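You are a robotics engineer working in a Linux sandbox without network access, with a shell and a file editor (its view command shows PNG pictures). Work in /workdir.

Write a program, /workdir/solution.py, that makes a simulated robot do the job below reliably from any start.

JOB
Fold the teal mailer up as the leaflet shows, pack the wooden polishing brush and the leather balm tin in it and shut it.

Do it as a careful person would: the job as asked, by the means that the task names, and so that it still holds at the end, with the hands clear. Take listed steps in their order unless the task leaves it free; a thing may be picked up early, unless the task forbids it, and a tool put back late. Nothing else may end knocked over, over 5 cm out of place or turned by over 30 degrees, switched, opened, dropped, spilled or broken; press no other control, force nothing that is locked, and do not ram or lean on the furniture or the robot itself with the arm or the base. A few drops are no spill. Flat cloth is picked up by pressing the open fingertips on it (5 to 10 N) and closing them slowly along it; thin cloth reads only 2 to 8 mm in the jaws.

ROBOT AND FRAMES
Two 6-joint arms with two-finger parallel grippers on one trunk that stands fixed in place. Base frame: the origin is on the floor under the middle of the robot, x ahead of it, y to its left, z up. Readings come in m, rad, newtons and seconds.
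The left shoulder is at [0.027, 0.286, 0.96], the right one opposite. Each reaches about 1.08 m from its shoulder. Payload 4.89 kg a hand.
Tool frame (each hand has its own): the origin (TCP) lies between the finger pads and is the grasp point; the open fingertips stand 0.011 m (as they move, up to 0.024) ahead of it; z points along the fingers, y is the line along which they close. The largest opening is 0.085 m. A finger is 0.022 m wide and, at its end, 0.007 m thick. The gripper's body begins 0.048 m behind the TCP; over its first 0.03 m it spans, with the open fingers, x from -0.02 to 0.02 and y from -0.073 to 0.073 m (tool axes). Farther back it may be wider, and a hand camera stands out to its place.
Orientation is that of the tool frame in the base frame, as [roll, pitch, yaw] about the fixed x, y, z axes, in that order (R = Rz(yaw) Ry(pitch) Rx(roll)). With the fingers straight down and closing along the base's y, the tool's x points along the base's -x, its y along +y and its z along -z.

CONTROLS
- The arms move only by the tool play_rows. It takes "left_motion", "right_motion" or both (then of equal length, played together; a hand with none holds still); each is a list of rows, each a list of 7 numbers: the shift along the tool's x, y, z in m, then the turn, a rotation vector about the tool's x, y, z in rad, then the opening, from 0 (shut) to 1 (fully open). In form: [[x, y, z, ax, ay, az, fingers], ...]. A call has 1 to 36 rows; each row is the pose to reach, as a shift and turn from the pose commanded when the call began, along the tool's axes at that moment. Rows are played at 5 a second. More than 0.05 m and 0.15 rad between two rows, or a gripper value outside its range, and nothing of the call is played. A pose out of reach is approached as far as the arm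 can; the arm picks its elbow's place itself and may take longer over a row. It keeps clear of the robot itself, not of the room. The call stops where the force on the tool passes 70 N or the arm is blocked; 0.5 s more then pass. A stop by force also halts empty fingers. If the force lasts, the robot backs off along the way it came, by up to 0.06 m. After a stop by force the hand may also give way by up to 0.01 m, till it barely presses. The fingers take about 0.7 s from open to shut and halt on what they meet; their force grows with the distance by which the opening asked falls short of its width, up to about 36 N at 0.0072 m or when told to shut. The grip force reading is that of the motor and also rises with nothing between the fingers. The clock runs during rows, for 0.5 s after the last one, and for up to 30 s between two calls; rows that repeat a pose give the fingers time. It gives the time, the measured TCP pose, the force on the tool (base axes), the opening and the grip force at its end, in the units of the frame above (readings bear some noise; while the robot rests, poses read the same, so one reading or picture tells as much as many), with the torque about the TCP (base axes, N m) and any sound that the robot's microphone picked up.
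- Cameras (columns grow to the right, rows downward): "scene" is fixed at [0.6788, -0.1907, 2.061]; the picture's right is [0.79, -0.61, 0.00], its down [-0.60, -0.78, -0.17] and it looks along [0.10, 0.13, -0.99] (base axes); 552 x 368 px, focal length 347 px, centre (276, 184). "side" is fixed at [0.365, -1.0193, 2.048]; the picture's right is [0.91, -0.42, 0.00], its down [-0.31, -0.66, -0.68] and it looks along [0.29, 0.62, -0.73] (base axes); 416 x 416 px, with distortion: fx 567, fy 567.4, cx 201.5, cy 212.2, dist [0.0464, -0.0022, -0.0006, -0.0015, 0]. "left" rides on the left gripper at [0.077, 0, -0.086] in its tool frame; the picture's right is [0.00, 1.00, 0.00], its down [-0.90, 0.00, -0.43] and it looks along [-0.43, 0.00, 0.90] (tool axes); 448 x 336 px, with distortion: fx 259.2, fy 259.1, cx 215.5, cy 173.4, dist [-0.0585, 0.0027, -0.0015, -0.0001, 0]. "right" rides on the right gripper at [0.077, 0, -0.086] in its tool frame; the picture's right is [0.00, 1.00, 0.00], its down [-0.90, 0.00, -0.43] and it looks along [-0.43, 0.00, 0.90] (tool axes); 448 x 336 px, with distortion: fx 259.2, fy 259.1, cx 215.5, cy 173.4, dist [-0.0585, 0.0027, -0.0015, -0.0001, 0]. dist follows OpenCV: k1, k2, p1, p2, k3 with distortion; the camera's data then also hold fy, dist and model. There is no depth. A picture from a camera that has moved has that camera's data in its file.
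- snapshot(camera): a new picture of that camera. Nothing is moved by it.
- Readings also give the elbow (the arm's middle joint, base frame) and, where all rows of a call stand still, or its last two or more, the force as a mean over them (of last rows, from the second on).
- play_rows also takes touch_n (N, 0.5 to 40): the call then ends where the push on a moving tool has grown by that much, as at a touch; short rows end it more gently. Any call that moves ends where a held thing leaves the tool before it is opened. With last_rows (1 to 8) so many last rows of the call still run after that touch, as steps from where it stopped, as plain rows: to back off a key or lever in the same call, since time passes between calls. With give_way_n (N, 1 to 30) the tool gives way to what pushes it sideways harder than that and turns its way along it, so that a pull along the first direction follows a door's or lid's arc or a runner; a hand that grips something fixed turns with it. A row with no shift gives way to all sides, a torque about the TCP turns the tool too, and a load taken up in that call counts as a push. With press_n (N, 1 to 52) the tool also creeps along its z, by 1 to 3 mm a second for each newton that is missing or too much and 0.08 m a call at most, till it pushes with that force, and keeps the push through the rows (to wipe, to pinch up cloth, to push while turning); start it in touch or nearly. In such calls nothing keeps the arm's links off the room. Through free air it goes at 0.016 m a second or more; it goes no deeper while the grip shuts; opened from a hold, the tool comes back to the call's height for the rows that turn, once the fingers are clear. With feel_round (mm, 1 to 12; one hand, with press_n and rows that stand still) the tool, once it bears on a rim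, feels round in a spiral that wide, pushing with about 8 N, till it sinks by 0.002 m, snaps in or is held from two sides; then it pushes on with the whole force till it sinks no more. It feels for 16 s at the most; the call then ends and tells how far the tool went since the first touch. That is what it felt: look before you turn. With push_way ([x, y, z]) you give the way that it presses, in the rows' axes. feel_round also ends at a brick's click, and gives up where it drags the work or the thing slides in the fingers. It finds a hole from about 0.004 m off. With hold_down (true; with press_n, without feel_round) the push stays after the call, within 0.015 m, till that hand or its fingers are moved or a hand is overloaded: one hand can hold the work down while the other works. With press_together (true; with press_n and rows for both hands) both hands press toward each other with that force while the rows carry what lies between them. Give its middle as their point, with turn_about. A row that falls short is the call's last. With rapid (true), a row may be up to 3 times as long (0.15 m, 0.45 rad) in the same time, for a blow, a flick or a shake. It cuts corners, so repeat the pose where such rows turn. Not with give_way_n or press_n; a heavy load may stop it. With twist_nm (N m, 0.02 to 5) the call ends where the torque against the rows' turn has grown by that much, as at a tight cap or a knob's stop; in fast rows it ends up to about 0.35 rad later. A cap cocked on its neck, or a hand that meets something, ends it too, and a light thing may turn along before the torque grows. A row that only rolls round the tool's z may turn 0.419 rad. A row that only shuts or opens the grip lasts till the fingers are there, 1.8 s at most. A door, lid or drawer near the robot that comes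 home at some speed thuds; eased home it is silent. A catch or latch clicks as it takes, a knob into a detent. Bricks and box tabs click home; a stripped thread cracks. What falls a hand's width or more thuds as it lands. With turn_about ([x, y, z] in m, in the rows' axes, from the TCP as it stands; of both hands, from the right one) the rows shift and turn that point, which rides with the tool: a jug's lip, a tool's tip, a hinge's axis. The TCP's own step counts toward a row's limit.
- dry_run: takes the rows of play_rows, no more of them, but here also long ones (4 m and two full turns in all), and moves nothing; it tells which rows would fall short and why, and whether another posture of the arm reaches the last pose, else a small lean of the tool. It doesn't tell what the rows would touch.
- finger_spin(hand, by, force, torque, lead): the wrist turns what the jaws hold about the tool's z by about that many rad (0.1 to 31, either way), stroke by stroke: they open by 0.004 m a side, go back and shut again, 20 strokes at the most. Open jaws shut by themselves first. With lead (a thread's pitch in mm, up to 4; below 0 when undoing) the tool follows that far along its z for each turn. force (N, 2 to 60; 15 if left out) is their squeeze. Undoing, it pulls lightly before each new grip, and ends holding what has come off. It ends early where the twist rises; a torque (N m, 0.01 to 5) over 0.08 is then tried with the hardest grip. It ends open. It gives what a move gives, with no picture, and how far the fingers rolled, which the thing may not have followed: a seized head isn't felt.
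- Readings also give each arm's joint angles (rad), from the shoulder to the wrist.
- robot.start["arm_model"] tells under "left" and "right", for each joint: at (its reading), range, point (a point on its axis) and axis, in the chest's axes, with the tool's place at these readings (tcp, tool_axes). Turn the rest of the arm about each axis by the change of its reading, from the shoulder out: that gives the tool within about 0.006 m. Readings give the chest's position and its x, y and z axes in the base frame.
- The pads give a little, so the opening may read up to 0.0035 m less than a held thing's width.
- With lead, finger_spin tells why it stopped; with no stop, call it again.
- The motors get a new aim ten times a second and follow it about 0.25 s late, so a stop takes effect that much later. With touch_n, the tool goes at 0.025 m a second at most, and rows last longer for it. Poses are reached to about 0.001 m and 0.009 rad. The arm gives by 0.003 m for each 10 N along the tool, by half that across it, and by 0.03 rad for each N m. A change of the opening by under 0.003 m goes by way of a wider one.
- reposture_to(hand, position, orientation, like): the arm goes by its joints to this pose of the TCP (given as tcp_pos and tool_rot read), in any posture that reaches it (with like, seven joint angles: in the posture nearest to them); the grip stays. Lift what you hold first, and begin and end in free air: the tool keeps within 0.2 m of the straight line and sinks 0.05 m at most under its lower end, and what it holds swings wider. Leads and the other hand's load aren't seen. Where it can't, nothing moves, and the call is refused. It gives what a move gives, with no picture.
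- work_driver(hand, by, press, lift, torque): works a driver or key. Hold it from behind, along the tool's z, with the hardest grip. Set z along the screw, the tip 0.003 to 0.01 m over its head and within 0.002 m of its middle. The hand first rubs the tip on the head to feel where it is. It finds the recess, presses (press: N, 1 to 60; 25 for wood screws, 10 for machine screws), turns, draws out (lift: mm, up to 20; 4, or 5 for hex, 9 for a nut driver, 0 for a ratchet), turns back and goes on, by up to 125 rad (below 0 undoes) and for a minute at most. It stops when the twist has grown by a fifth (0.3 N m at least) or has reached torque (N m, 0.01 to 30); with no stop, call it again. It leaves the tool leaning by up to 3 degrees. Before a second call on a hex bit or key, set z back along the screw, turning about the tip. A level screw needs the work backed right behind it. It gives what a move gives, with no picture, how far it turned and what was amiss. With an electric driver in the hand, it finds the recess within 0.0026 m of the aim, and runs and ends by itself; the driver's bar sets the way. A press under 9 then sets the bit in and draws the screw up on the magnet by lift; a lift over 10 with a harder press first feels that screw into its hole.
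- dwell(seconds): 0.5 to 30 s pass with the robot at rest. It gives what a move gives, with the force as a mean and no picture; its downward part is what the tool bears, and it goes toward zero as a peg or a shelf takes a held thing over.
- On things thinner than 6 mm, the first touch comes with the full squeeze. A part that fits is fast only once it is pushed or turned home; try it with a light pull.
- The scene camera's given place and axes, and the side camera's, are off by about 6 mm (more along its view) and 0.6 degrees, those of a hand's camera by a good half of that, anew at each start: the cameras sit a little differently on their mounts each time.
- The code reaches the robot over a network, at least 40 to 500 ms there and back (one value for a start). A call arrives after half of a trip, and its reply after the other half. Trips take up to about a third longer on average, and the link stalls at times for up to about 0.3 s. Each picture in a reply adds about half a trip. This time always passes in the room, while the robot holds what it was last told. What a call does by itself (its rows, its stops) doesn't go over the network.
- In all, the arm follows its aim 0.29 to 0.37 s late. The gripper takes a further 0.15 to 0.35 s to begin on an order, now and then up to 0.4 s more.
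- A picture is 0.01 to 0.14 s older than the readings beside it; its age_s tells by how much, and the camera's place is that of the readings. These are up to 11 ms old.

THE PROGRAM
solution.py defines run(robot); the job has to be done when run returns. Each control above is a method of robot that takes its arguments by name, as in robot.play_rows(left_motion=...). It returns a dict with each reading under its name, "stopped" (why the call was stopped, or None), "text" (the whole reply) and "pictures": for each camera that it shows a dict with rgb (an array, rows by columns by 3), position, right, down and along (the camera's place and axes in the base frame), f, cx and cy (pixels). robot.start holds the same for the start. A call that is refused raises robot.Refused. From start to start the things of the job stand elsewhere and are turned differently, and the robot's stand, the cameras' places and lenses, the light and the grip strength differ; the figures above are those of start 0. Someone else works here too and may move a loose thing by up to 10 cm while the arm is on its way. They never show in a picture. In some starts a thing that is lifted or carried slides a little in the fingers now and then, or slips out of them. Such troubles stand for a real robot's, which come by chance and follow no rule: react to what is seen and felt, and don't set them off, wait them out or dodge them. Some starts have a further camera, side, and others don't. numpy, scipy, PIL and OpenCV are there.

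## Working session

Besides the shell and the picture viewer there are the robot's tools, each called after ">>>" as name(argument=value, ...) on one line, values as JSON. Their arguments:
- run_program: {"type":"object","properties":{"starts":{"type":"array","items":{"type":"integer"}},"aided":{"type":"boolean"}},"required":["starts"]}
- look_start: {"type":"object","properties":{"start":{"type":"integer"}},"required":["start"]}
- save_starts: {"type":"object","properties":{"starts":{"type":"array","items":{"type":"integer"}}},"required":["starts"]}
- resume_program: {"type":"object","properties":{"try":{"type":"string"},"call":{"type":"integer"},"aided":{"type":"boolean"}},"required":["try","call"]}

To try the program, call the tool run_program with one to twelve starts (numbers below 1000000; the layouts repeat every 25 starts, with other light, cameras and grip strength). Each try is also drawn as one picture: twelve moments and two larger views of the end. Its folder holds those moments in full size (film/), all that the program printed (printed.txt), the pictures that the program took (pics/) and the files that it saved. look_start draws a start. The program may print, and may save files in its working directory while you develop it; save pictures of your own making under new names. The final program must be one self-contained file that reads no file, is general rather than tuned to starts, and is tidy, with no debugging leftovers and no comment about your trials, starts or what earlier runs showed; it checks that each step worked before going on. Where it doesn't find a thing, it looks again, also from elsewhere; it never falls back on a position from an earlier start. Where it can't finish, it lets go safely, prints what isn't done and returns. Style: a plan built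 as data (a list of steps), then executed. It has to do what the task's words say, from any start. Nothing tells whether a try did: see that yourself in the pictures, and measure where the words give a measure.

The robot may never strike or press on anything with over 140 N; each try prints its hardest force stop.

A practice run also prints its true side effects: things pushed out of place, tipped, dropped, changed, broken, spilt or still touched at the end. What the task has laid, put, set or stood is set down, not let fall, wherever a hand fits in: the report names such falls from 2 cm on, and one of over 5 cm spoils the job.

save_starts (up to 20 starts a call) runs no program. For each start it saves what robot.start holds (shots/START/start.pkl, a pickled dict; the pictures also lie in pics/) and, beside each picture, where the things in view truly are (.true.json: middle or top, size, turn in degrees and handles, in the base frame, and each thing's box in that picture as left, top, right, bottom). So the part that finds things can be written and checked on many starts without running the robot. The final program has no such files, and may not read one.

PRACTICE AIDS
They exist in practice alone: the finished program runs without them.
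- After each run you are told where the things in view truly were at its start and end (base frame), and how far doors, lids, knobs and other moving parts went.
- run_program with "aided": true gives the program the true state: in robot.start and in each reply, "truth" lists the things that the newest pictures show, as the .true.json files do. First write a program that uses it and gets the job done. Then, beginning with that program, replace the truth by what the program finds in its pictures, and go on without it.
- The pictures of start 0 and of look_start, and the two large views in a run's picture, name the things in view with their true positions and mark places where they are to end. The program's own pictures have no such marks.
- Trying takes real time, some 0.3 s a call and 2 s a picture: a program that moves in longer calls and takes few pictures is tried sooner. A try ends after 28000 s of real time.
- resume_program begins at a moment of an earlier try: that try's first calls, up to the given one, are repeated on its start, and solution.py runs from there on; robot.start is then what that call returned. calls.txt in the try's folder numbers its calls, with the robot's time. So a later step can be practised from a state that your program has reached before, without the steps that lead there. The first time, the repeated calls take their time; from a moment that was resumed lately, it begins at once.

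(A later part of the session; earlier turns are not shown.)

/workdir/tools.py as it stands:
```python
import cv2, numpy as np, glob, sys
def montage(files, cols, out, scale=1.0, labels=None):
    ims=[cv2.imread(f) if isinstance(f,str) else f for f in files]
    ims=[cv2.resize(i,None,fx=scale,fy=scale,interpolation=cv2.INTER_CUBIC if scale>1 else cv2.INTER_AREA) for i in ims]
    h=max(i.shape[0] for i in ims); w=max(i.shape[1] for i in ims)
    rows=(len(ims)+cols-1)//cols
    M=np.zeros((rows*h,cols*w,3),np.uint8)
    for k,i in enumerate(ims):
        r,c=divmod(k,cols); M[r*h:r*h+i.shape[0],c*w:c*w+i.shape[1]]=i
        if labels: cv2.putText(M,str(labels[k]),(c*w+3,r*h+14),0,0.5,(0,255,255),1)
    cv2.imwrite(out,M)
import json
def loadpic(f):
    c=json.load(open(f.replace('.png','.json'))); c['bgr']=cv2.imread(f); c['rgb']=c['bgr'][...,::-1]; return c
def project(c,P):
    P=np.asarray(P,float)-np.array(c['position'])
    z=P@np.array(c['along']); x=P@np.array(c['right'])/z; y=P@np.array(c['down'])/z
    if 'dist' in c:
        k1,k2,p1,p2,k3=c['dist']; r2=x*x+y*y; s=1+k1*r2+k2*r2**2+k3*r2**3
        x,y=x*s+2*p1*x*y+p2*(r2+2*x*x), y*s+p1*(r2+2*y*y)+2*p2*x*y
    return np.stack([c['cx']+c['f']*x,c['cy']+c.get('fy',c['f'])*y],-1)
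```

>>> run_program(starts=[8,3], aided=true)

```text
start 8: the program ran to its end; ended at 418 s after 199 calls; force stops 0; side effects: none; picture: runs/032_start8/film.png
truly, at the start (base frame, m): teal mailer middle [0.751, 0.015, 0.821], turned -126.0 degrees; wooden polishing brush middle [0.845, -0.383, 0.834], turned -69.0 degrees; teal mailer inside top [0.754, 0.013, 0.823], turned -126.0 degrees; leather balm tin middle [0.767, 0.271, 0.832], turned -85.0 degrees; teal mailer right inner wall middle [0.63, -0.15, 0.821], turned to 0.0 degrees (shut 90.0, open 0.0); teal mailer right wall top middle [0.651, -0.122, 0.821], turned to 0.0 degrees (shut 90.0, open 0.0); teal mailer front wall middle [0.673, 0.071, 0.821], turned to 0.0 degrees (shut 90.0, open 0.0); teal mailer left front ear middle [0.75, 0.175, 0.821], turned to -0.0 degrees (shut 90.0, open 0.0); teal mailer right outer wall middle [0.671, -0.094, 0.821], turned to 0.0 degrees (shut 90.0, open 0.0); teal mailer right front ear middle [0.599, -0.033, 0.821], turned to -0.0 degrees (shut 90.0, open 0.0); teal mailer right back ear middle [0.751, -0.144, 0.821], turned to 0.0 degrees (shut 90.0, open 0.0); teal mailer left outer wall middle [0.83, 0.125, 0.821], turned to 0.0 degrees (shut 90.0, open 0.0)
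truly, at the end (base frame, m): teal mailer middle [0.676, -0.041, 0.821], turned -89.0 degrees; wooden polishing brush middle [0.679, -0.018, 0.837], turned -37.0 degrees; teal mailer inside top [0.68, -0.04, 0.823], turned -89.0 degrees; leather balm tin middle [0.694, -0.077, 0.835], turned -149.0 degrees; teal mailer right wall top middle [0.677, -0.141, 0.884], turned to 92.3 degrees (shut 90.0, open 0.0); teal mailer left wall top middle [0.675, 0.06, 0.884], turned to 91.2 degrees (shut 90.0, open 0.0); teal mailer right front ear middle [0.64, -0.141, 0.854], turned to 89.5 degrees (shut 90.0, open 0.0); teal mailer left front ear middle [0.637, 0.059, 0.854], turned to 89.5 degrees (shut 90.0, open 0.0); teal mailer right lid wing middle [0.678, -0.128, 0.859], turned to 101.2 degrees (shut 90.0, open 0.0); teal mailer left lid wing middle [0.676, 0.047, 0.859], turned to 101.0 degrees (shut 90.0, open 0.0); teal mailer right outer wall middle [0.678, -0.144, 0.853], turned to 89.6 degrees (shut 90.0, open 0.0); teal mailer right inner wall middle [0.677, -0.137, 0.853], turned to 87.1 degrees (shut 90.0, open 0.0); teal mailer left outer wall middle [0.675, 0.063, 0.853], turned to 89.6 degrees (shut 90.0, open 0.0); teal mailer left inner wall middle [0.675, 0.056, 0.853], turned to 88.1 degrees (shut 90.0, open 0.0); teal mailer lid middle [0.677, -0.041, 0.882], turned to 91.8 degrees (shut 90.0, open 0.0); teal mailer front wall middle [0.609, -0.042, 0.853], turned to 85.2 degrees (shut 90.0, open 0.0)
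truly, parts that move: teal mailer right inner wall turns from 90 (shut) to 0 (open) degrees: 0 at the start, 0 to 109.8 on the way, 87.1 at the end; teal mailer right wall top turns from 90 (shut) to 0 (open) degrees: 0 at the start, 0 to 94.7 on the way, 92.3 at the end; teal mailer front wall turns from 90 (shut) to 0 (open) degrees: 0 at the start, -4.4 to 135.1 on the way, 85.2 at the end; teal mailer left front ear turns from 90 (shut) to 0 (open) degrees: -0 at the start, -1.6 to 152.9 on the way, 89.5 at the end; teal mailer right outer wall turns from 90 (shut) to 0 (open) degrees: 0 at the start, 0 to 90.4 on the way, 89.6 at the end; teal mailer right front ear turns from 90 (shut) to 0 (open) degrees: -0 at the start, -1.6 to 153.7 on the way, 89.5 at the end; teal mailer right back ear turns from 90 (shut) to 0 (open) degrees: 0 at the start, -0.7 to 150.5 on the way, 89.5 at the end; teal mailer left outer wall turns from 90 (shut) to 0 (open) degrees: 0 at the start, 0 to 96.2 on the way, 89.6 at the end
The mailer is folded, packed and shut.

start 3: the program ran to its end; ended at 399 s after 173 calls; force stops 0; side effects: none; picture: runs/032_start3/film.png
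truly, at the start (base frame, m): teal mailer middle [0.746, -0.016, 0.821], turned -118.0 degrees; wooden polishing brush middle [0.742, -0.357, 0.834], turned -74.0 degrees; teal mailer inside top [0.75, -0.018, 0.823], turned -118.0 degrees; leather balm tin middle [0.774, 0.289, 0.832], turned -94.0 degrees; teal mailer left front ear middle [0.724, 0.142, 0.821], turned to -0.0 degrees (shut 90.0, open 0.0); teal mailer right inner wall middle [0.65, -0.196, 0.821], turned to 0.0 degrees (shut 90.0, open 0.0); teal mailer right wall top middle [0.666, -0.166, 0.821], turned to 0.0 degrees (shut 90.0, open 0.0); teal mailer right outer wall middle [0.682, -0.135, 0.821], turned to 0.0 degrees (shut 90.0, open 0.0); teal mailer right front ear middle [0.602, -0.085, 0.821], turned to -0.0 degrees (shut 90.0, open 0.0); teal mailer left inner wall middle [0.843, 0.164, 0.821], turned to 0.0 degrees (shut 90.0, open 0.0); teal mailer left wall top middle [0.826, 0.134, 0.821], turned to 0.0 degrees (shut 90.0, open 0.0); teal mailer left outer wall middle [0.81, 0.103, 0.821], turned to 0.0 degrees (shut 90.0, open 0.0); teal mailer front wall middle [0.662, 0.029, 0.821], turned to 0.0 degrees (shut 90.0, open 0.0); teal mailer right back ear middle [0.768, -0.174, 0.821], turned to 0.0 degrees (shut 90.0, open 0.0); brush drawer middle [0.76, 0.345, 0.686], slid to 0.0 (shut 0.0, open 0.36); teal mailer right lid wing middle [0.86, -0.208, 0.821], turned to 0.0 degrees (shut 90.0, open 0.0)
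truly, at the end (base frame, m): teal mailer middle [0.633, -0.043, 0.821], turned -90.0 degrees; wooden polishing brush middle [0.743, -0.35, 0.834], turned -74.0 degrees; teal mailer inside top [0.637, -0.043, 0.823], turned -90.0 degrees; leather balm tin middle [0.774, 0.289, 0.832], turned -94.0 degrees; teal mailer tuck flap middle [0.718, -0.044, 1.036], turned to -0.0 degrees (shut 90.0, open 0.0); teal mailer left lid wing middle [0.707, 0.072, 0.948], turned to 7.3 degrees (shut 90.0, open 0.0); teal mailer right lid wing middle [0.708, -0.159, 0.948], turned to -0.3 degrees (shut 90.0, open 0.0); teal mailer left wall top middle [0.633, 0.057, 0.885], turned to 89.8 degrees (shut 90.0, open 0.0); teal mailer right front ear middle [0.592, -0.158, 0.851], turned to 56.8 degrees (shut 90.0, open 0.0); teal mailer left front ear middle [0.599, 0.057, 0.851], turned to 89.6 degrees (shut 90.0, open 0.0); teal mailer lid middle [0.709, -0.044, 0.946], turned to -0.5 degrees (shut 90.0, open 0.0); teal mailer left outer wall middle [0.634, 0.061, 0.853], turned to 89.6 degrees (shut 90.0, open 0.0); teal mailer left inner wall middle [0.633, 0.053, 0.854], turned to 89.5 degrees (shut 90.0, open 0.0); teal mailer right inner wall middle [0.631, -0.234, 0.853], turned to -0.1 degrees (shut 90.0, open 0.0); teal mailer front wall middle [0.569, -0.042, 0.853], turned to 91.2 degrees (shut 90.0, open 0.0); teal mailer left back ear middle [0.672, 0.057, 0.854], turned to 89.5 degrees (shut 90.0, open 0.0)
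truly, parts that move: teal mailer left front ear turns from 90 (shut) to 0 (open) degrees: -0 at the start, -1.1 to 154 on the way, 89.6 at the end; teal mailer right inner wall turns from 90 (shut) to 0 (open) degrees: 0 at the start, -0.2 to 0.1 on the way, -0.1 at the end; teal mailer right wall top turns from 90 (shut) to 0 (open) degrees: 0 at the start, 0 to 48.7 on the way, 47.5 at the end; teal mailer right outer wall turns from 90 (shut) to 0 (open) degrees: 0 at the start, 0 to 4 on the way, 2.2 at the end; teal mailer right front ear turns from 90 (shut) to 0 (open) degrees: -0 at the start, -1.1 to 153.8 on the way, 56.8 at the end; teal mailer left inner wall turns from 90 (shut) to 0 (open) degrees: 0 at the start, 0 to 102.1 on the way, 89.5 at the end; teal mailer left wall top turns from 90 (shut) to 0 (open) degrees: 0 at the start, 0 to 98.5 on the way, 89.8 at the end; teal mailer left outer wall turns from 90 (shut) to 0 (open) degrees: 0 at the start, -0.3 to 96.2 on the way, 89.6 at the end
Trying to raise the back wall: the back wall stands at 1 degrees.
Trying to lock the right side wall: the inner wall caught on the way down; the right front ear stands at 67 degrees; the right back ear stands at 73 degrees; the right outer wall stands at 3 degrees; the right wall top stands at 12 degrees; the right inner wall stands at 9 degrees.
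Trying to lock the right side wall: the inner wall caught on the way down; the right front ear stands at 67 degrees; the right back ear stands at 73 degrees; the right outer wall stands at 3 degrees; the right wall top stands at 13 degrees; the right inner wall stands at 8 degrees.
Trying to lock the right side wall: the inner wall caught on the way down; the right front ear stands at 68 degrees; the right back ear stands at 62 degrees; the right outer wall stands at 3 degrees; the right wall top stands at 14 degrees; the right inner wall stands at 8 degrees.
Trying to lock the right side wall: the right front ear stands at 56 degrees; the right back ear stands at 62 degrees; the right outer wall stands at 3 degrees; the right wall top stands at 29 degrees; the right inner wall stands at 19 degrees.
Not done: lock the right side wall, fold the left wing in, fold the right wing in, crease the tuck flap, pack the polishing brush, pack the balm tin, shut the lid.
```

```bash
cd /workdir; cut -c1-230 runs/032_start3/log.txt | sed 's/TRUE.*\(ro=[0-9-]*\)/.. \1/' | head -80
```

```text
survey {'x': np.float64(746.8), 'y': np.float64(-16.3), 'z': np.float64(821.9), 'yaw': np.float64(-28.2)} [np.float64(0.95), np.float64(0.96), np.float64(0.94), np.float64(0.96), np.float64(0.95), np.float64(0.95), np.float64(0.93
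edge [0.59379401 0.         0.82186401] 0.0
   glance 0.84 [np.float64(-0.5), np.float64(0.6), np.float64(-0.0)]
caged t=21 L [0, 0, 1] R [0, -2, 1] w 0 0  TRUE [-1, 0, 0],0 
slid t=25 L [2, 2, 2] R [0, 0, 0] w 0 0  TRUE [2, 1, 0],1 
== look1 t=28 662,-35,0.8 a=0.96   TRUE [2, 1, 0],1 
tipped t=35 L [0, 0, 1] R [2, 0, 3] r[0, 0, 2] w 0 60  TRUE [-1, 1, 6],0 F=-5
in t=37 L [0, 1, 0] R [-2, 0, 3] r[-1, 0, 2] w 0 60  TRUE [-1, -7, 6],-4 F=-5
held t=42 L [0, 0, 0] R [0, -2, 31] l[-1, 1, 2] r[-1, 1, 14] w 0 61  TRUE [0, -6, -1],-4 
58 t=45 L [0, -1, 0] R [0, -2, 32] r[-1, 1, 14] w 0 61  TRUE [0, -6, -1],-4 
138 t=48 L [0, 0, -1] R [0, -2, 32] r[-1, 1, 14] w 0 61  TRUE [0, -6, -1],-4 
set t=55 L [0, 0, 0] R [1, -3, 32] r[0, 1, 14] w 0 62  TRUE [0, -6, -1],-4 
rel t=58 L [0, 0, 0] R [1, -4, 31] r[0, 1, 14] w 0 62  TRUE [0, -6, -1],-4 
   STOP stopped in row 2 (right hand): the held thing left the tool; the commanded pose is now the measured one [ 0.  0. -0.] [ 0.  0. -1.]
== look2 t=65 662,-42,-2.9 a=0.94   TRUE [0, -6, 0],-4 
tipped t=73 L [0, 0, 0] R [0, -1, 3] w 0 60  TRUE [-1, 1, 9],-0 F=-5
in t=74 L [0, -1, 0] R [0, 1, 2] w 0 60  TRUE [-1, 1, 10],-0 F=-5
held t=79 L [0, 1, -2] R [0, -1, 29] r[0, 1, 13] w 0 61  TRUE [-1, 1, -1],-0 B=8 L=4 lw=11
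58 t=81 L [2, 6, -5] R [2, -1, 30] l[-1, 4, -3] r[1, 0, 13] w 0 61  TRUE [1, -2, 0],-2 B=57 L=3 lw=17
138 t=84 L [3, 0, 1] R [3, -7, 31] r[1, -2, 13] w 0 61  TRUE [3, -8, -1],-6 B=138 L=11 lbe=-6 lw=8
set t=91 L [2, 1, 2] R [2, -7, 31] r[1, -2, 13] w 0 61  TRUE [3, -7, -1],-6 B=138 L=10 lbe=-7 lw=8
rel t=94 L [0, 0, 0] R [2, -7, 31] r[1, -2, 13] w 0 61  TRUE [2, -7, -1],-6 B=79 lw=8
== look3 t=100 664,-48,-8.6 a=0.92 B=79  TRUE [2, -6, -1],-6 lw=8
held t=107 L [-1, 1, 30] R [0, 0, 0] l[3, -1, 16] w 0 0  TRUE [0, 0, -1],-0 B=78 lw=8
136 t=110 L [0, 0, 29] R [-5, 1, 2] l[3, -1, 16] r[-1, 0, 5] w 0 0  TRUE [0, 0, -1],-0 F=134 B=78 lw=8
set t=117 L [0, 1, 30] R [-4, 1, 2] l[3, -1, 16] r[-1, 0, 5] w 0 0  TRUE [0, 0, -1],-0 F=135 B=78 lw=8
rel t=120 L [-1, 1, 30] R [0, 0, -1] l[3, -1, 16] w 0 0  TRUE [0, 0, -1],-0 F=79 B=78 lw=8
== look4 t=124 664,-48,-8.6 a=0.93 F=78 B=78  TRUE [-1, 1, -1],-0 F=79 lw=8
ear t=134 L [-2, -3, 27] R [0, -2, 0] l[1, -2, 14] w 0 0  TRUE [1, 0, -1],-0 F=75 B=78 rfe=154
rel t=136 L [-2, -1, 28] R [0, 0, 0] l[1, -2, 14] w 0 0  TRUE [0, 1, -1],-0 F=74 B=78 rfe=79
ear t=141 L [-2, -2, 28] R [0, 0, 1] l[1, -2, 14] w 0 0  TRUE [0, 1, -1],-0 F=74 B=74 rfe=79 rbe=150
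rel t=143 L [-2, -2, 28] R [0, 0, 0] l[1, -2, 14] w 0 0  TRUE [0, 1, -1],-0 F=74 B=72 rfe=79 rbe=77
== look5 t=147 664,-47,-8.6 a=0.94 F=73 B=73 rfe=79 rbe=77  TRUE [0, 1, -1],-0 F=74 lw=8 rfe=79 rbe=77
ear t=158 L [1, 0, 2] R [-4, 0, 30] r[0, -1, 14] w 0 0  TRUE [0, 0, -1],-0 F=75 B=72 lfe=154 rfe=79 rbe=77
rel t=160 L [1, 0, 0] R [-4, 0, 30] r[0, -1, 14] w 0 0  TRUE [0, 0, -1],-0 F=74 B=72 lfe=79 lw=8 rfe=79 rbe=77
ear t=164 L [-1, 1, 0] R [-4, 1, 30] r[0, -1, 14] w 0 0  TRUE [0, 0, -1],-0 F=74 B=73 lfe=79 lbe=151 lw=8 rfe=79 rbe=77
rel t=166 L [0, 0, -1] R [-4, 0, 30] r[0, -1, 14] w 0 0  TRUE [0, 0, -1],-0 F=74 B=72 lfe=79 lbe=77 lw=8 rfe=79 rbe=77
== look6 t=170 664,-47,-8.5 a=0.88 F=73 B=72 lfe=79 lbe=79 rfe=78 rbe=77  TRUE [0, 0, -1],-0 F=74 lfe=79 lbe=77 lw=8 rfe=79 rbe=77
== look7 t=181 628,-45,0.0 a=0.89 F=72 B=71 lfe=78 lbe=81 rfe=78 rbe=80  TRUE [2, 2, -1],0 F=73 lfe=79 lbe=77 lw=8 rfe=79 rbe=77
held t=186 L [0, 0, 0] R [-4, -2, 30] l[-1, 2, 0] r[3, -1, 13] w 0 0  TRUE [0, 0, -1],-0 F=73 B=70 lfe=79 rfe=79 rbe=77
flat t=190 L [-3, 0, 5] R [-1, 0, 29] l[0, -2, 3] r[4, -1, 13] w 54 0  TRUE [2, 1, -1],-2 F=72 B=70 lfe=111 lbe=110 lw=8 low=96 lwt=42 liw=24 rfe=79 rbe=77
== look8 t=200 627,-47,0.4 a=0.75 F=75 B=70 lfe=78 lbe=81 low=53 lwt=20 liw=12 rfe=79 rbe=80  TRUE [-1, -1, -1],-0 F=72 lfe=79 lbe=77 lw=8 low=52 lwt=22 liw=11 rfe=79 rbe=77
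on ears t=216 L [0, 0, 0] R [0, -1, 4] r[-1, 1, 2] w 52 39  TRUE [0, 1, -1],-0 lfe=82 lbe=80 lw=8 low=52 lwt=22 liw=11 rfe=79 rbe=76
held t=220 L [0, 0, 0] R [0, 0, 6] r[0, 1, 2] w 52 42  TRUE [0, 1, 0],-0 lfe=87 lbe=85 lw=8 low=52 lwt=22 liw=11 rfe=78 rbe=76
flat t=222 L [2, 1, 2] R [1, 0, 4] r[0, 1, 2] w 52 41  TRUE [0, 1, -1],-0 F=90 lfe=90 lbe=90 lw=8 low=90 lwt=61 liw=22 rfe=78 rbe=76
down t=225 L [0, 0, 1] R [0, 0, 3] r[0, 1, 2] w 52 41  TRUE [9, 2, -1],-4 B=89 lfe=90 lbe=90 lw=8 low=89 lwt=98 liw=32 rfe=73 rbe=74
pinch t=229 L [-1, 2, -1] R [1, -1, 5] r[0, 1, 2] w 10 40  TRUE [11, -1, 1],-1 B=89 lfe=90 lbe=90 lw=7 low=90 lwt=78 liw=102 rfe=73 rbe=73
shut t=232 L [0, -2, 8] R [1, 0, 4] l[-1, 0, 4] r[0, 1, 2] w 10 40 heard: click, click  TRUE [11, 0, 0],-1 B=90 lfe=90 lbe=90 lw=7 low=90 lwt=86 liw=94 rfe=67 rbe=70
pressed t=235 L [-3, 1, 37] R [1, 0, 4] l[-1, -1, 18] r[0, 0, 2] w 22 42  TRUE [11, 0, -1],-1 B=90 lfe=90 lbe=90 lw=7 low=90 lwt=94 liw=86 rfe=66 rbe=70
rel t=237 L [0, 0, 0] R [1, 0, 5] r[1, 0, 2] w 36 41  TRUE [11, 0, -1],-1 lfe=90 lbe=90 lw=7 low=90 lwt=94 liw=85 rfe=66 rbe=70
== look9 t=241 639,-48,-0.6 a=0.91 F=90 B=88 lfe=90 lbe=90 low=90 lwt=93 liw=87 rfe=78 rbe=77  TRUE [12, -1, -1],-1 F=91 lfe=90 lbe=90 lw=7 low=90 lwt=94 liw=85 rfe=65 rbe=70
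== look10 t=255 622,-48,-0.3 a=0.89 F=90 B=89 lfe=90 lbe=90 low=89 lwt=93 liw=87 rfe=76 rbe=75  TRUE [-5, 0, -1],0 F=91 lfe=90 lbe=90 lw=7 low=90 lwt=94 liw=85 rfe=65 rbe=70
held t=262 L [-2, 0, 32] R [0, 0, 0] l[2, -2, 15] r[-2, 1, 0] w 0 0  TRUE [2, 1, -1],-1 F=91 B=89 lfe=90 lbe=90 low=90 lwt=94 liw=85 rfe=65
flat t=266 L [-1, 0, 31] R [0, -1, 0] l[2, -2, 15] w 0 52  TRUE [2, 1, -1],-1 F=85 B=86 lfe=90 lbe=90 low=90 lwt=94 liw=86 rfe=68 rbe=71 row=3 rwt=48
   STOP stopped in row 6 (right hand): the force on the tool changed by as much as was asked; the commanded pose now lies on the row's line, as far along as the tool got [-0. -0.  4.] [-0. -0.  0.]
== look11 t=283 626,-46,0.3 a=0.92 F=84 B=89 lfe=90 lbe=90 low=90 lwt=93 liw=87 rfe=67 rbe=73 rwt=12 riw=9  TRUE [4, 2, -1],0 F=85 lfe=90 lbe=90 lw=7 low=90 lwt=93 liw=87 rfe=68 rbe=69
held t=291 L [-4, 1, 28] R [0, 0, 0] l[-1, 0, 14] w 0 0  TRUE [2, 1, -1],-0 F=85 B=89 lfe=90 lbe=90 low=90 lwt=93 liw=87 rfe=68 row=3 rwt=20
flat t=295 L [-3, 0, 28] R [0, 0, 0] l[0, 0, 14] w 0 52  TRUE [2, 1, -1],-0 F=85 B=86 lfe=90 lbe=90 low=90 lwt=92 liw=87 rfe=68 rbe=70 row=3 rwt=46
   STOP stopped in row 6 (right hand): the force on the tool changed by as much as was asked; the commanded pose now lies on the row's line, as far along as the tool got [-3.  0.  4.] [ 0. -0. -0.]
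== look12 t=310 631,-46,0.9 a=0.92 F=84 B=88 lfe=90 lbe=90 low=90 lwt=93 liw=87 rfe=67 rbe=73 rwt=13 riw=8  TRUE [4, 1, -1],1 F=85 lfe=90 lbe=90 lw=7 low=90 lwt=91 liw=88 rfe=68 rbe=66
held t=320 L [-1, 1, 30] R [0, 0, 0] l[1, -1, 17] w 0 0  TRUE [1, 2, -1],-1 F=85 B=89 lfe=90 lbe=90 low=90 lwt=91 liw=88 rfe=68 row=3 rwt=20
flat t=324 L [-2, 0, 30] R [0, -1, 0] l[1, -1, 17] w 0 52  TRUE [1, 2, -1],-1 F=85 B=85 lfe=90 lbe=90 low=90 lwt=90 liw=89 rfe=68 rbe=67 row=3 rwt=47
   STOP stopped in row 6 (right hand): the force on the tool changed by as much as was asked; the commanded pose now lies on the row's line, as far along as the tool got [-2. -1.  5.] [-0. -0. -0.]
== look13 t=340 634,-45,0.5 a=0.90 F=84 B=84 lfe=90 lbe=90 low=90 lwt=93 liw=87 rfe=68 rbe=62 rwt=14 riw=8  TRUE [2, 2, -1],-1 F=85 lfe=90 lbe=90 lw=7 low=90 lwt=90 liw=89 rfe=68 rbe=60
held t=350 L [-3, 1, 31] R [0, 0, 0] l[2, -2, 16] w 0 0  TRUE [0, 0, -1],-0 F=85 B=85 lfe=90 lbe=90 low=90 lwt=90 liw=89 rfe=68 row=3 rwt=20
flat t=354 L [-1, 2, 30] R [-1, -1, 0] l[2, -2, 16] w 0 52  TRUE [0, 0, -1],-0 F=85 B=85 lfe=90 lbe=90 low=90 lwt=90 liw=89 rfe=68 rbe=60 row=4 rwt=49
down t=357 L [-2, 2, 31] R [0, 0, 0] l[2, -2, 16] w 0 52  TRUE [0, 0, -1],-0 F=85 B=85 lfe=90 lbe=90 low=90 lwt=90 liw=89 rfe=68 rbe=54 row=4 rwt=49
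pinch t=360 L [-2, 1, 30] R [0, 0, 0] l[2, -2, 16] w 0 0  TRUE [0, 0, -1],-0 F=85 B=85 lfe=90 lbe=90 low=90 lwt=90 liw=89 rfe=68 rbe=60 row=4 rwt=49
shut t=363 L [-2, 1, 31] R [2, 0, 2] l[2, -2, 16] w 0 0  TRUE [0, 0, -1],-0 F=85 B=85 lfe=90 lbe=90 low=90 lwt=90 liw=89 rfe=73 rbe=60 row=4 rwt=49
pressed t=371 L [-2, 1, 30] R [8, -5, 31] l[2, -2, 16] r[3, -2, 12] w 0 25  TRUE [-1, 0, -1],-0 F=91 B=85 lfe=90 lbe=90 low=90 lwt=90 liw=90 rfe=61 rbe=49 rwt=48
   STOP stopped in row 3 (right hand): the held thing left the tool; the commanded pose is now the measured one [-3.  2. 31.] [ 2. -2.  1.]
shut t=373 L [-1, 1, 3] R [-1, 0, -1] l[-1, 1, 14] w 0 0  TRUE [-1, 1, -1],-0 F=91 B=85 lfe=90 lbe=90 low=90 lwt=90 liw=90 rfe=61 rbe=60 row=2 rwt=48
pressed t=376 L [0, 0, 2] R [1, -1, 33] l[-2, 1, 14] r[2, -1, 16] w 0 25  TRUE [-1, 1, -1],-0 F=91 B=85 lfe=90 lbe=90 low=90 lwt=90 liw=90 rfe=56 rbe=51 row=2 rwt=48
   STOP stopped in row 3 (right hand): the held thing left the tool; the commanded pose is now the measured one [-1.  1.  3.] [ 1. -1.  1.]
shut t=383 L [0, 1, 32] R [0, -1, 1] l[2, 0, 18] w 0 0  TRUE [0, 1, -1],-0 F=91 B=85 lfe=90 lbe=90 low=90 lwt=90 liw=90 rfe=61 rbe=60 row=2 rwt=48
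pressed t=392 L [1, 0, 31] R [1, -2, 36] l[2, 0, 18] r[2, -1, 18] w 0 26  TRUE [0, 1, -1],-0 F=91 B=85 lfe=90 lbe=90 low=90 lwt=90 liw=90 rfe=55 rbe=52 row=2 rwt=48
rel t=394 L [-4, 4, 33] R [0, 0, 0] l[1, 1, 18] w 0 35  TRUE [-1, 2, -1],-0 F=91 B=85 lfe=90 lbe=90 low=90 lwt=90 liw=90 rfe=57 rbe=60 row=2
== look14 t=398 633,-43,-0.4 a=0.91 F=90 B=84 lfe=90 lbe=90 low=89 lwt=93 liw=87 rfe=56 rbe=62 row=3 rwt=29 riw=19  TRUE [-1, 2, -1],-0 F=91 lfe=90 lbe=90 lw=7 low=90 lwt=90 liw=90 rfe=57
```

View /workdir/runs/032_start3/film.png

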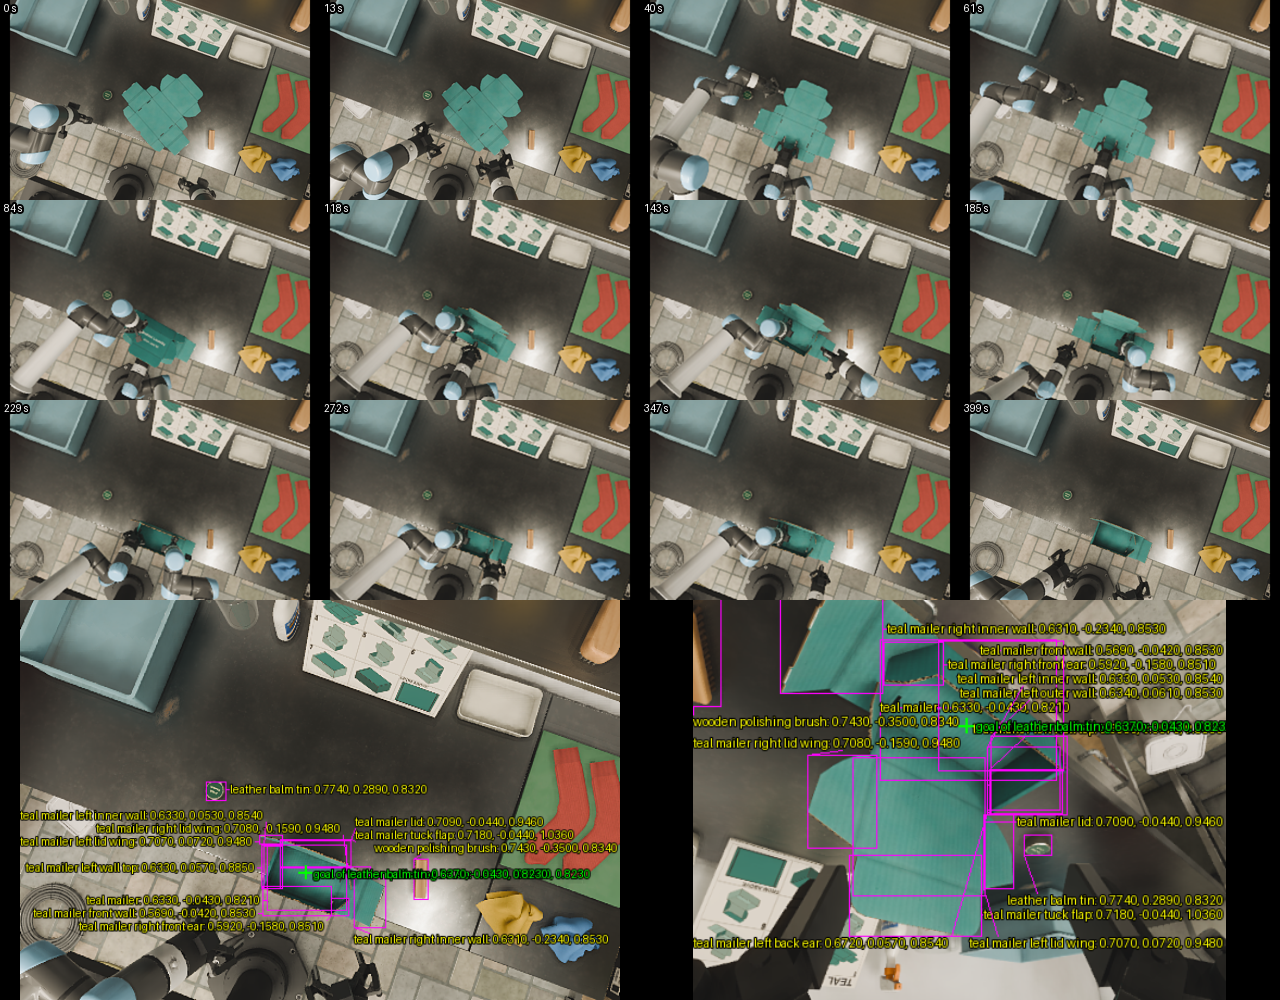

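```bash
cd /workdir && for d in runs/030_start*; do echo $d $(grep touch $d/printed.txt | cut -c1-12) $(grep -A4 "^on ears" $d/log.txt | grep "^held\|^down" | sed 's/\(held\|down\) t=[0-9]* //; s/ F=.* L \[/ L[/; s/ B=.* L \[/ L[/;s/ lfe.* L \[/ L[/; s/ w .*//; s/ [lr]\[[^]]*\]//g') $(grep "== first_side" $d/log.txt | grep -o "r[fb]e=[0-9]*"); done; grep -v "^   \|^ear\|^rel\|^set" runs/032_start8/log.txt | sed 's/TRUE \(\[[^]]*\],[-0-9]*\).*\(rfe=[0-9]*\)/T \1 \2/; s/np.float64//g' | cut -c1-190 | sed -n '1,2p;14,70p'; grep "^   " runs/032_start8/log.txt | cut -c1-150
```

```text
runs/030_start1 touch 2.5832 ([0, 0, 2], 0, 0) L[0, 0, 0] R [-1, 0, 10] ([2, 0, 1], 0, 0) L[-2, -1, 2] R [0, -1, 9] rfe=80 rbe=76
runs/030_start12 touch 2.4832 ([0, 0, 2], 0, 0) L[0, 0, 0] R [-1, 1, 8] ([1, 0, 1], 0, 0) L[0, -1, 2] R [-1, -2, 8] rfe=76 rbe=74
runs/030_start16 touch 2.5832 ([0, 1, 1], 0, 0) L[0, 0, 0] R [0, -1, 9] ([2, 0, 1], -1, 0) L[-1, -1, 2] R [0, 0, 9] rfe=77 rbe=78
runs/030_start2 touch 2.4832 ([0, 0, 2], 0, 0) L[0, 0, 0] R [0, 0, 8] ([2, 1, 1], -1, 0) L[-1, 0, 1] R [0, -1, 7] rfe=74 rbe=74
runs/030_start20 touch 2.5832 ([0, 0, 1], 0, 0) L[0, 0, 0] R [0, -1, 8] ([6, 0, 1], -3, 0) L[0, 0, 1] R [-1, -1, 9] rfe=78 rbe=78
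runs/030_start23 touch 2.3832 ([0, 0, 2], 0, 0) L[0, 0, 0] R [0, 0, 8] ([4, 1, 1], -2, 0) L[0, 0, 1] R [0, -1, 6] rfe=73 rbe=74
runs/030_start5 touch 2.3832 ([1, 0, 2], 0, 0) L[0, 0, -1] R [-1, 1, 8] ([3, 0, 1], -1, 0) L[0, 0, 2] R [0, 0, 7] rfe=74 rbe=73
runs/030_start8 touch 2.3832 ([0, 0, 2], 0, 0) L[0, 0, 0] R [-1, 0, 8] ([3, 1, 1], -2, 0) L[-1, -1, 0] R [-2, 0, 8] rfe=78 rbe=75
survey {'x': (750.3), 'y': (15.2), 'z': (821.1), 'yaw': (-36.0)} [(0.94), (0.96), (0.92), (0.97), (0.95), (0.95), (0.92)]
edge [0.59334263 0.         0.82110969] 0.0
== look3 t=95 659,-40,-5.9 a=0.92 F=79 B=77  TRUE [0, 1, 0],-0 F=79 lw=10
== look4 t=118 660,-39,-5.9 a=0.88 F=73 B=72 rfe=78 rbe=79  T [0, 1, 0],-0 rfe=79 rbe=78
== look5 t=141 660,-40,-5.9 a=0.83 F=73 B=72 lfe=79 lbe=81 rfe=78 rbe=78  T [0, -1, 0],-0 rfe=79 rbe=78
== look6 t=154 625,-38,-0.2 a=0.87 F=72 B=70 lfe=78 lbe=81 rfe=78 rbe=81  T [0, 2, 0],0 rfe=79 rbe=77
held t=161 L [0, 0, 0] R [-5, -2, 33] r[1, 0, 17] w 0 0  T [0, 0, 0],0 rfe=79 rbe=77
flat t=166 L [0, 0, 5] R [0, 1, 32] l[-4, 0, 8] r[1, 0, 17] w 54 0  T [1, 0, 0],-1 rfe=79 rbe=77
== look7 t=175 625,-39,-0.7 a=0.80 F=71 B=70 lfe=78 lbe=81 low=52 lwt=19 liw=13 rfe=79 rbe=81  T [1, -1, 0],-1 rfe=79 rbe=77
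on ears t=186 L [0, 0, 0] R [-1, -1, 4] l[-2, 0, -1] r[0, 0, 2] w 53 41  T [1, 0, 0],-0 rfe=77 rbe=76
held t=190 L [0, 0, 0] R [-1, 0, 8] l[-2, 0, -1] r[-1, 0, 4] w 53 43  T [1, 0, 1],-0 rfe=76 rbe=75
flat t=192 L [1, 2, 1] R [-1, 0, 8] r[-1, 0, 4] w 53 43  T [1, 0, 0],1 rfe=76 rbe=75
down t=195 L [0, -1, 2] R [-1, -1, 7] r[-1, 0, 3] w 53 43  T [4, 0, 0],-1 rfe=75 rbe=75
pinch t=199 L [0, 3, 0] R [0, -1, 5] r[0, 0, 2] w 10 43  T [4, -1, 3],-0 rfe=77 rbe=77
shut t=201 L [-1, -1, 14] R [0, 0, 5] l[0, -1, 6] r[-1, 0, 3] w 10 43  T [3, -1, 0],-0 rfe=76 rbe=75
pressed t=204 L [1, 0, 36] R [0, 0, 5] l[0, -1, 15] r[-1, 0, 3] w 22 43 heard: click, click  T [3, -1, 0],-0 rfe=75 rbe=75
== look8 t=210 632,-42,0.9 a=0.88 F=90 B=88 lfe=90 lbe=90 low=90 lwt=93 liw=87 rfe=75 rbe=80  T [7, -3, 0],2 rfe=75 rbe=75
held t=223 L [-4, 2, 31] R [0, 0, 0] l[0, 0, 16] r[-1, 1, 2] w 0 0  T [1, 0, 0],0 rfe=75
flat t=227 L [2, -2, 31] R [1, -2, 2] l[3, 0, 15] w 0 54  T [7, 0, 0],3 rfe=90 rbe=90 row=90 rwt=69 riw=12
down t=230 L [3, -2, 31] R [-2, 1, 2] l[3, 0, 15] w 0 52  T [7, 0, 0],3 rfe=90 rbe=90 row=90 rwt=95 riw=39
pinch t=233 L [1, -1, 32] R [-1, -2, -4] l[2, 0, 15] r[-1, -1, -3] w 0 10  T [6, 0, 0],2 rfe=90 rbe=90 row=90 rwt=70 riw=110
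shut t=235 L [2, -2, 31] R [-2, 3, 11] l[2, 0, 15] r[0, 1, 4] w 0 10 heard: click, click  T [6, 0, 0],3 rfe=90 rbe=90 row=90 rwt=87 riw=94
pressed t=238 L [4, -2, 30] R [-2, 2, 39] l[2, 0, 16] r[-1, 0, 17] w 0 22  T [6, 0, 0],3 rfe=90 rbe=90 row=90 rwt=94 riw=85
== look9 t=244 639,-42,3.6 a=0.88 F=84 B=85 lfe=90 lbe=90 low=90 lwt=93 liw=87 rfe=90 rbe=90 row=90 rwt=93 riw=87  T [6, 1, 0],3 rfe=90 row=90 rwt=94 riw=85
== look10 t=258 675,-39,0.2 a=0.87 F=84 B=85 lfe=90 lbe=90 low=90 lwt=93 liw=87 rfe=90 rbe=90 row=90 rwt=93 riw=87  T [3, 3, 0],0 rfe=90 row=90 rwt=94 riw=85
80 t=268 L [2, 2, -1] R [0, -2, 34] l[-2, 3, 2] r[2, 0, 17] w 0 0  T [0, 0, 0],-0 rfe=90 rbe=90 row=90 rwt=94 riw=86
wing t=270 L [-2, 1, 1] R [1, -2, 33] l[-2, 2, 1] r[2, 0, 17] w 0 0  T [0, 0, 0],-0 rfe=90 rbe=90 row=90 rwt=94 riw=86
== look11 t=283 674,-40,-0.1 a=0.91 F=84 B=86 lfe=90 lbe=90 lw=101 low=90 lwt=93 liw=87 rfe=90 rbe=90 row=90 rwt=93 riw=87  T [-1, -1, 0],-0 rfe=90 row=90 rwt=94 riw=86
80 t=294 L [-2, 0, 33] R [1, -3, 0] l[3, -2, 17] r[2, 0, -1] w 0 0  TRUE [0, 0, 0],0 F=85 B=91 lfe=90 lbe=90 low=90 lwt=92 liw=88 rbe=90 rw=73 row=90 rwt=94 riw=86
wing t=296 L [-2, -1, 31] R [-2, 0, 0] l[3, -2, 17] r[2, 0, 0] w 0 0  TRUE [0, 0, 0],0 F=85 B=85 L=-3 lfe=90 lbe=90 low=90 lwt=91 liw=88 rbe=90 rw=172 rwt=93 riw=86
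== look12 t=309 674,-40,0.0 a=0.93 F=84 B=82 L=3 lfe=90 lbe=90 lw=100 low=90 lwt=93 liw=87 rfe=90 rbe=90 rw=101 row=90 rwt=93 riw=87  T [0, 0, 0],0 rfe=90 rw=101 row=90 rwt=93 riw=86
on flap t=320 L [-2, 1, 17] R [0, 1, 0] l[1, 0, 7] w 0 3  TRUE [0, 0, 0],-0 F=85 B=85 L=-2 T=5 lfe=90 lbe=90 lw=101 low=90 lwt=91 liw=88 rw=101 rwt=93
flap t=323 L [0, 1, 16] R [-1, 1, 2] l[1, 0, 7] w 0 3  TRUE [1, -1, 0],1 F=85 B=85 T=90 lfe=90 lbe=90 lw=101 low=90 lwt=91 liw=88 rw=101 rwt=93
== look13 t=331 675,-41,0.5 a=0.94 F=84 B=82 T=45 lfe=90 lbe=90 lw=100 low=90 lwt=93 liw=87 rfe=90 rbe=90 rw=101 row=90 rwt=93 riw=87  T [1, -1, 0],1 rfe=90 rw=101 row=90 rwt=93 riw=86
gripped t=344 L [0, -1, 1] R [0, 0, 1] w 85 32  TRUE [0, 0, 0],0 F=85 T=45 lfe=90 lw=101 low=90 lwt=91 liw=88 rbe=90 row=90
over t=350 L [0, 0, 0] R [-1, 1, 0] w 85 32  TRUE [0, 0, 0],0 F=85 B=85 lfe=90 lbe=90 lw=101 low=90 lwt=91 liw=88 rw=101 rwt=93 riw=86
down t=355 L [-1, 0, 0] R [-1, 0, 1] w 85 32  TRUE [0, 0, 0],0 F=85 B=85 lfe=90 lbe=90 lw=101 low=90 lwt=91 liw=88 row=90 rwt=93 riw=86
open t=357 L [0, 0, 0] R [0, 0, 0] w 85 39  TRUE [0, 0, 0],0 F=85 B=85 lfe=90 lbe=90 lw=101 low=90 lwt=91 liw=88 row=90 rwt=93 riw=86
out t=360 L [0, 0, 0] R [0, 0, 0] r[2, -1, 0] w 85 39  T [0, 0, 0],0 rfe=90 rbe=90 rw=101 row=90 rwt=93 riw=86
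== look14 t=362 675,-41,0.5 a=0.94 F=84 B=83 T=45 lfe=90 lbe=90 lw=100 low=90 lwt=93 liw=87 rfe=90 rbe=90 rw=101 row=90 rwt=92 riw=87  T [0, 0, 0],0 rfe=90 rw=101 row=90 rwt=93 riw=86
gripped t=374 L [0, 0, 1] R [0, 0, 0] w 54 85  T [0, 0, 0],0 rfe=90 rw=101 rwt=93
over t=381 L [-1, 0, -1] R [0, 1, 0] w 54 85  T [0, 0, 0],0 rfe=90 rbe=90 rw=101 row=90 rwt=93 riw=86
down t=386 L [1, 0, 2] R [0, 0, 1] w 54 85  T [0, 0, 0],0 rfe=90 rbe=90 rw=101 row=90 rwt=93 riw=86
open t=387 L [0, 0, 0] R [0, 0, 0] w 61 85  T [0, 0, 0],0 rfe=90 rbe=90 rw=101 row=90 rwt=93 riw=86
out t=390 L [0, 0, -1] R [0, 1, -1] w 61 85  T [0, 0, 0],0 rfe=90 rw=101 rwt=93
== look15 t=392 676,-41,0.6 a=0.94 F=84 B=82 T=45 lfe=90 lbe=90 lw=100 low=89 lwt=93 liw=87 rfe=90 rbe=90 rw=101 row=90 rwt=92 riw=87  T [0, 0, 0],0 rfe=90 rw=101 row=90 rwt=93 riw=86
above t=400 L [-3, 1, 15] R [0, 0, 0] l[0, -1, 8] w 0 80  TRUE [-1, 0, 0],0 F=85 B=85 T=45 lfe=90 lbe=90 lw=101 low=90 lwt=91 liw=88 rw=101 rwt=93
down t=402 L [-3, 1, 15] R [-2, 1, 3] l[1, -2, 8] w 0 64  TRUE [-1, 0, 0],0 F=85 B=91 L=28 T=96 lfe=90 lbe=90 lw=101 low=90 lwt=91 liw=88 rw=101 rwt=93
pinched t=404 L [-2, 0, 15] R [-5, -3, 5] l[1, -2, 7] r[-2, -1, 1] w 0 50  TRUE [0, 0, 0],0 F=85 B=89 L=50 T=115 lfe=90 lbe=90 lw=101 low=90 lwt=91 liw=88 rw=101 rwt=92
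in t=406 L [-2, 1, 14] R [-1, -3, 4] l[1, -1, 7] r[-1, -1, 2] w 0 48  TRUE [0, 0, 0],0 F=85 B=89 L=65 T=115 lfe=90 lbe=90 lw=101 low=90 lwt=91 liw=88 rw=101 rwt=92
deep t=408 L [-1, 0, 14] R [-2, -2, 4] l[1, -1, 7] r[-1, -1, 3] w 0 53  TRUE [0, 0, 0],0 F=85 B=89 L=74 T=98 lfe=90 lbe=90 lw=101 low=90 lwt=91 liw=88 rw=101 rwt=92
shut t=410 L [-1, 0, 14] R [1, 2, 4] l[1, -1, 7] r[1, -1, 2] w 0 71  TRUE [0, 0, 0],0 F=85 B=90 L=92 T=88 lfe=90 lbe=90 lw=101 low=90 lwt=91 liw=88 rw=101 rwt=92
== look16 t=418 676,-40,0.7 a=0.94 F=84 B=91 L=91 T=88 lfe=90 lbe=90 lw=100 low=90 lwt=93 liw=87 rfe=90 rbe=90 rw=101 row=90 rwt=92 riw=87  T [0, 0, 0],0 rfe=90 rw=101 row=90 rwt=92 riw=87
   glance 0.67 [np.float64(0.8), np.float64(1.3), np.float64(-0.3)]
   STOP stopped in row 2 (right hand): the held thing left the tool; the commanded pose is now the measured one [0. 0. 0.] [-0. -0.  1.]
    wooden polishing brush 150 [ 843.4 -382.3  821.1] 21.2
    wooden polishing brush 70 [ 844.2 -382.1  821.1] 20.9
   slid [ 0.   1.  -1.5]
   STOP stopped in row 10 (right hand): the force on the tool changed by as much as was asked; the commanded pose now lies on the row's line, as far a
    leather balm tin 150 [768.7 271.8 821.1] 88.1
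    leather balm tin 70 [768.7 271.5 821.1] 27.7
   slid [ 4.  0. -6.]
   STOP stopped in row 12 (left hand): the force on the tool changed by as much as was asked; the commanded pose now lies on the row's line, as far al
```

```bash
cd /workdir && ls runs/032_start8/pics | grep png | tail -16 | tr '\n' ' '; grep -n snapshot runs/032_start8/calls.txt | tail -16 | tr '\n' ' '; ls runs/032_start3/pics | grep png | tr '\n' ' '
```

```text
181_scene.png 183_right.png 185_right.png 191_left.png 192_right.png 199_left.png 200_right.png 201_scene.png 203_left.png 205_left.png 211_left.png 212_right.png 219_left.png 220_right.png 233_left.png 234_right.png 149:149 333.9 s snapshot 151:151 336.9 s snapshot 153:153 338.5 s snapshot 159:159 350.7 s snapshot 160:160 351.0 s snapshot 166:166 362.1 s snapshot 167:167 362.5 s snapshot 168:168 363.6 s snapshot 170:170 366.2 s snapshot 172:172 367.8 s snapshot 178:178 380.9 s snapshot 179:179 381.2 s snapshot 185:185 392.4 s snapshot 186:186 392.7 s snapshot 198:198 417.9 s snapshot 199:199 418.3 s snapshot 000_left.png 000_right.png 000_scene.png 000_side.png 001_scene.png 003_left.png 004_right.png 007_left.png 008_right.png 010_left.png 011_right.png 012_scene.png 014_left.png 015_right.png 023_left.png 024_right.png 043_left.png 044_right.png 062_left.png 063_right.png 075_left.png 076_right.png 087_left.png 088_right.png 099_left.png 100_right.png 106_left.png 107_right.png 117_left.png 118_right.png 134_left.png 135_right.png 142_left.png 143_right.png 155_left.png 156_right.png 168_left.png 169_right.png 181_left.png 182_right.png 206_left.png 207_right.png 
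```

```bash
cd /workdir && python3 -c "
from tools import *
montage(['runs/032_start8/pics/%s.png'%n for n in ('191_left','192_right','211_left','212_right')]+['runs/032_start3/pics/%s.png'%n for n in ('134_left','135_right')],2,'v/a.png')"
```

```text
(no output)
```

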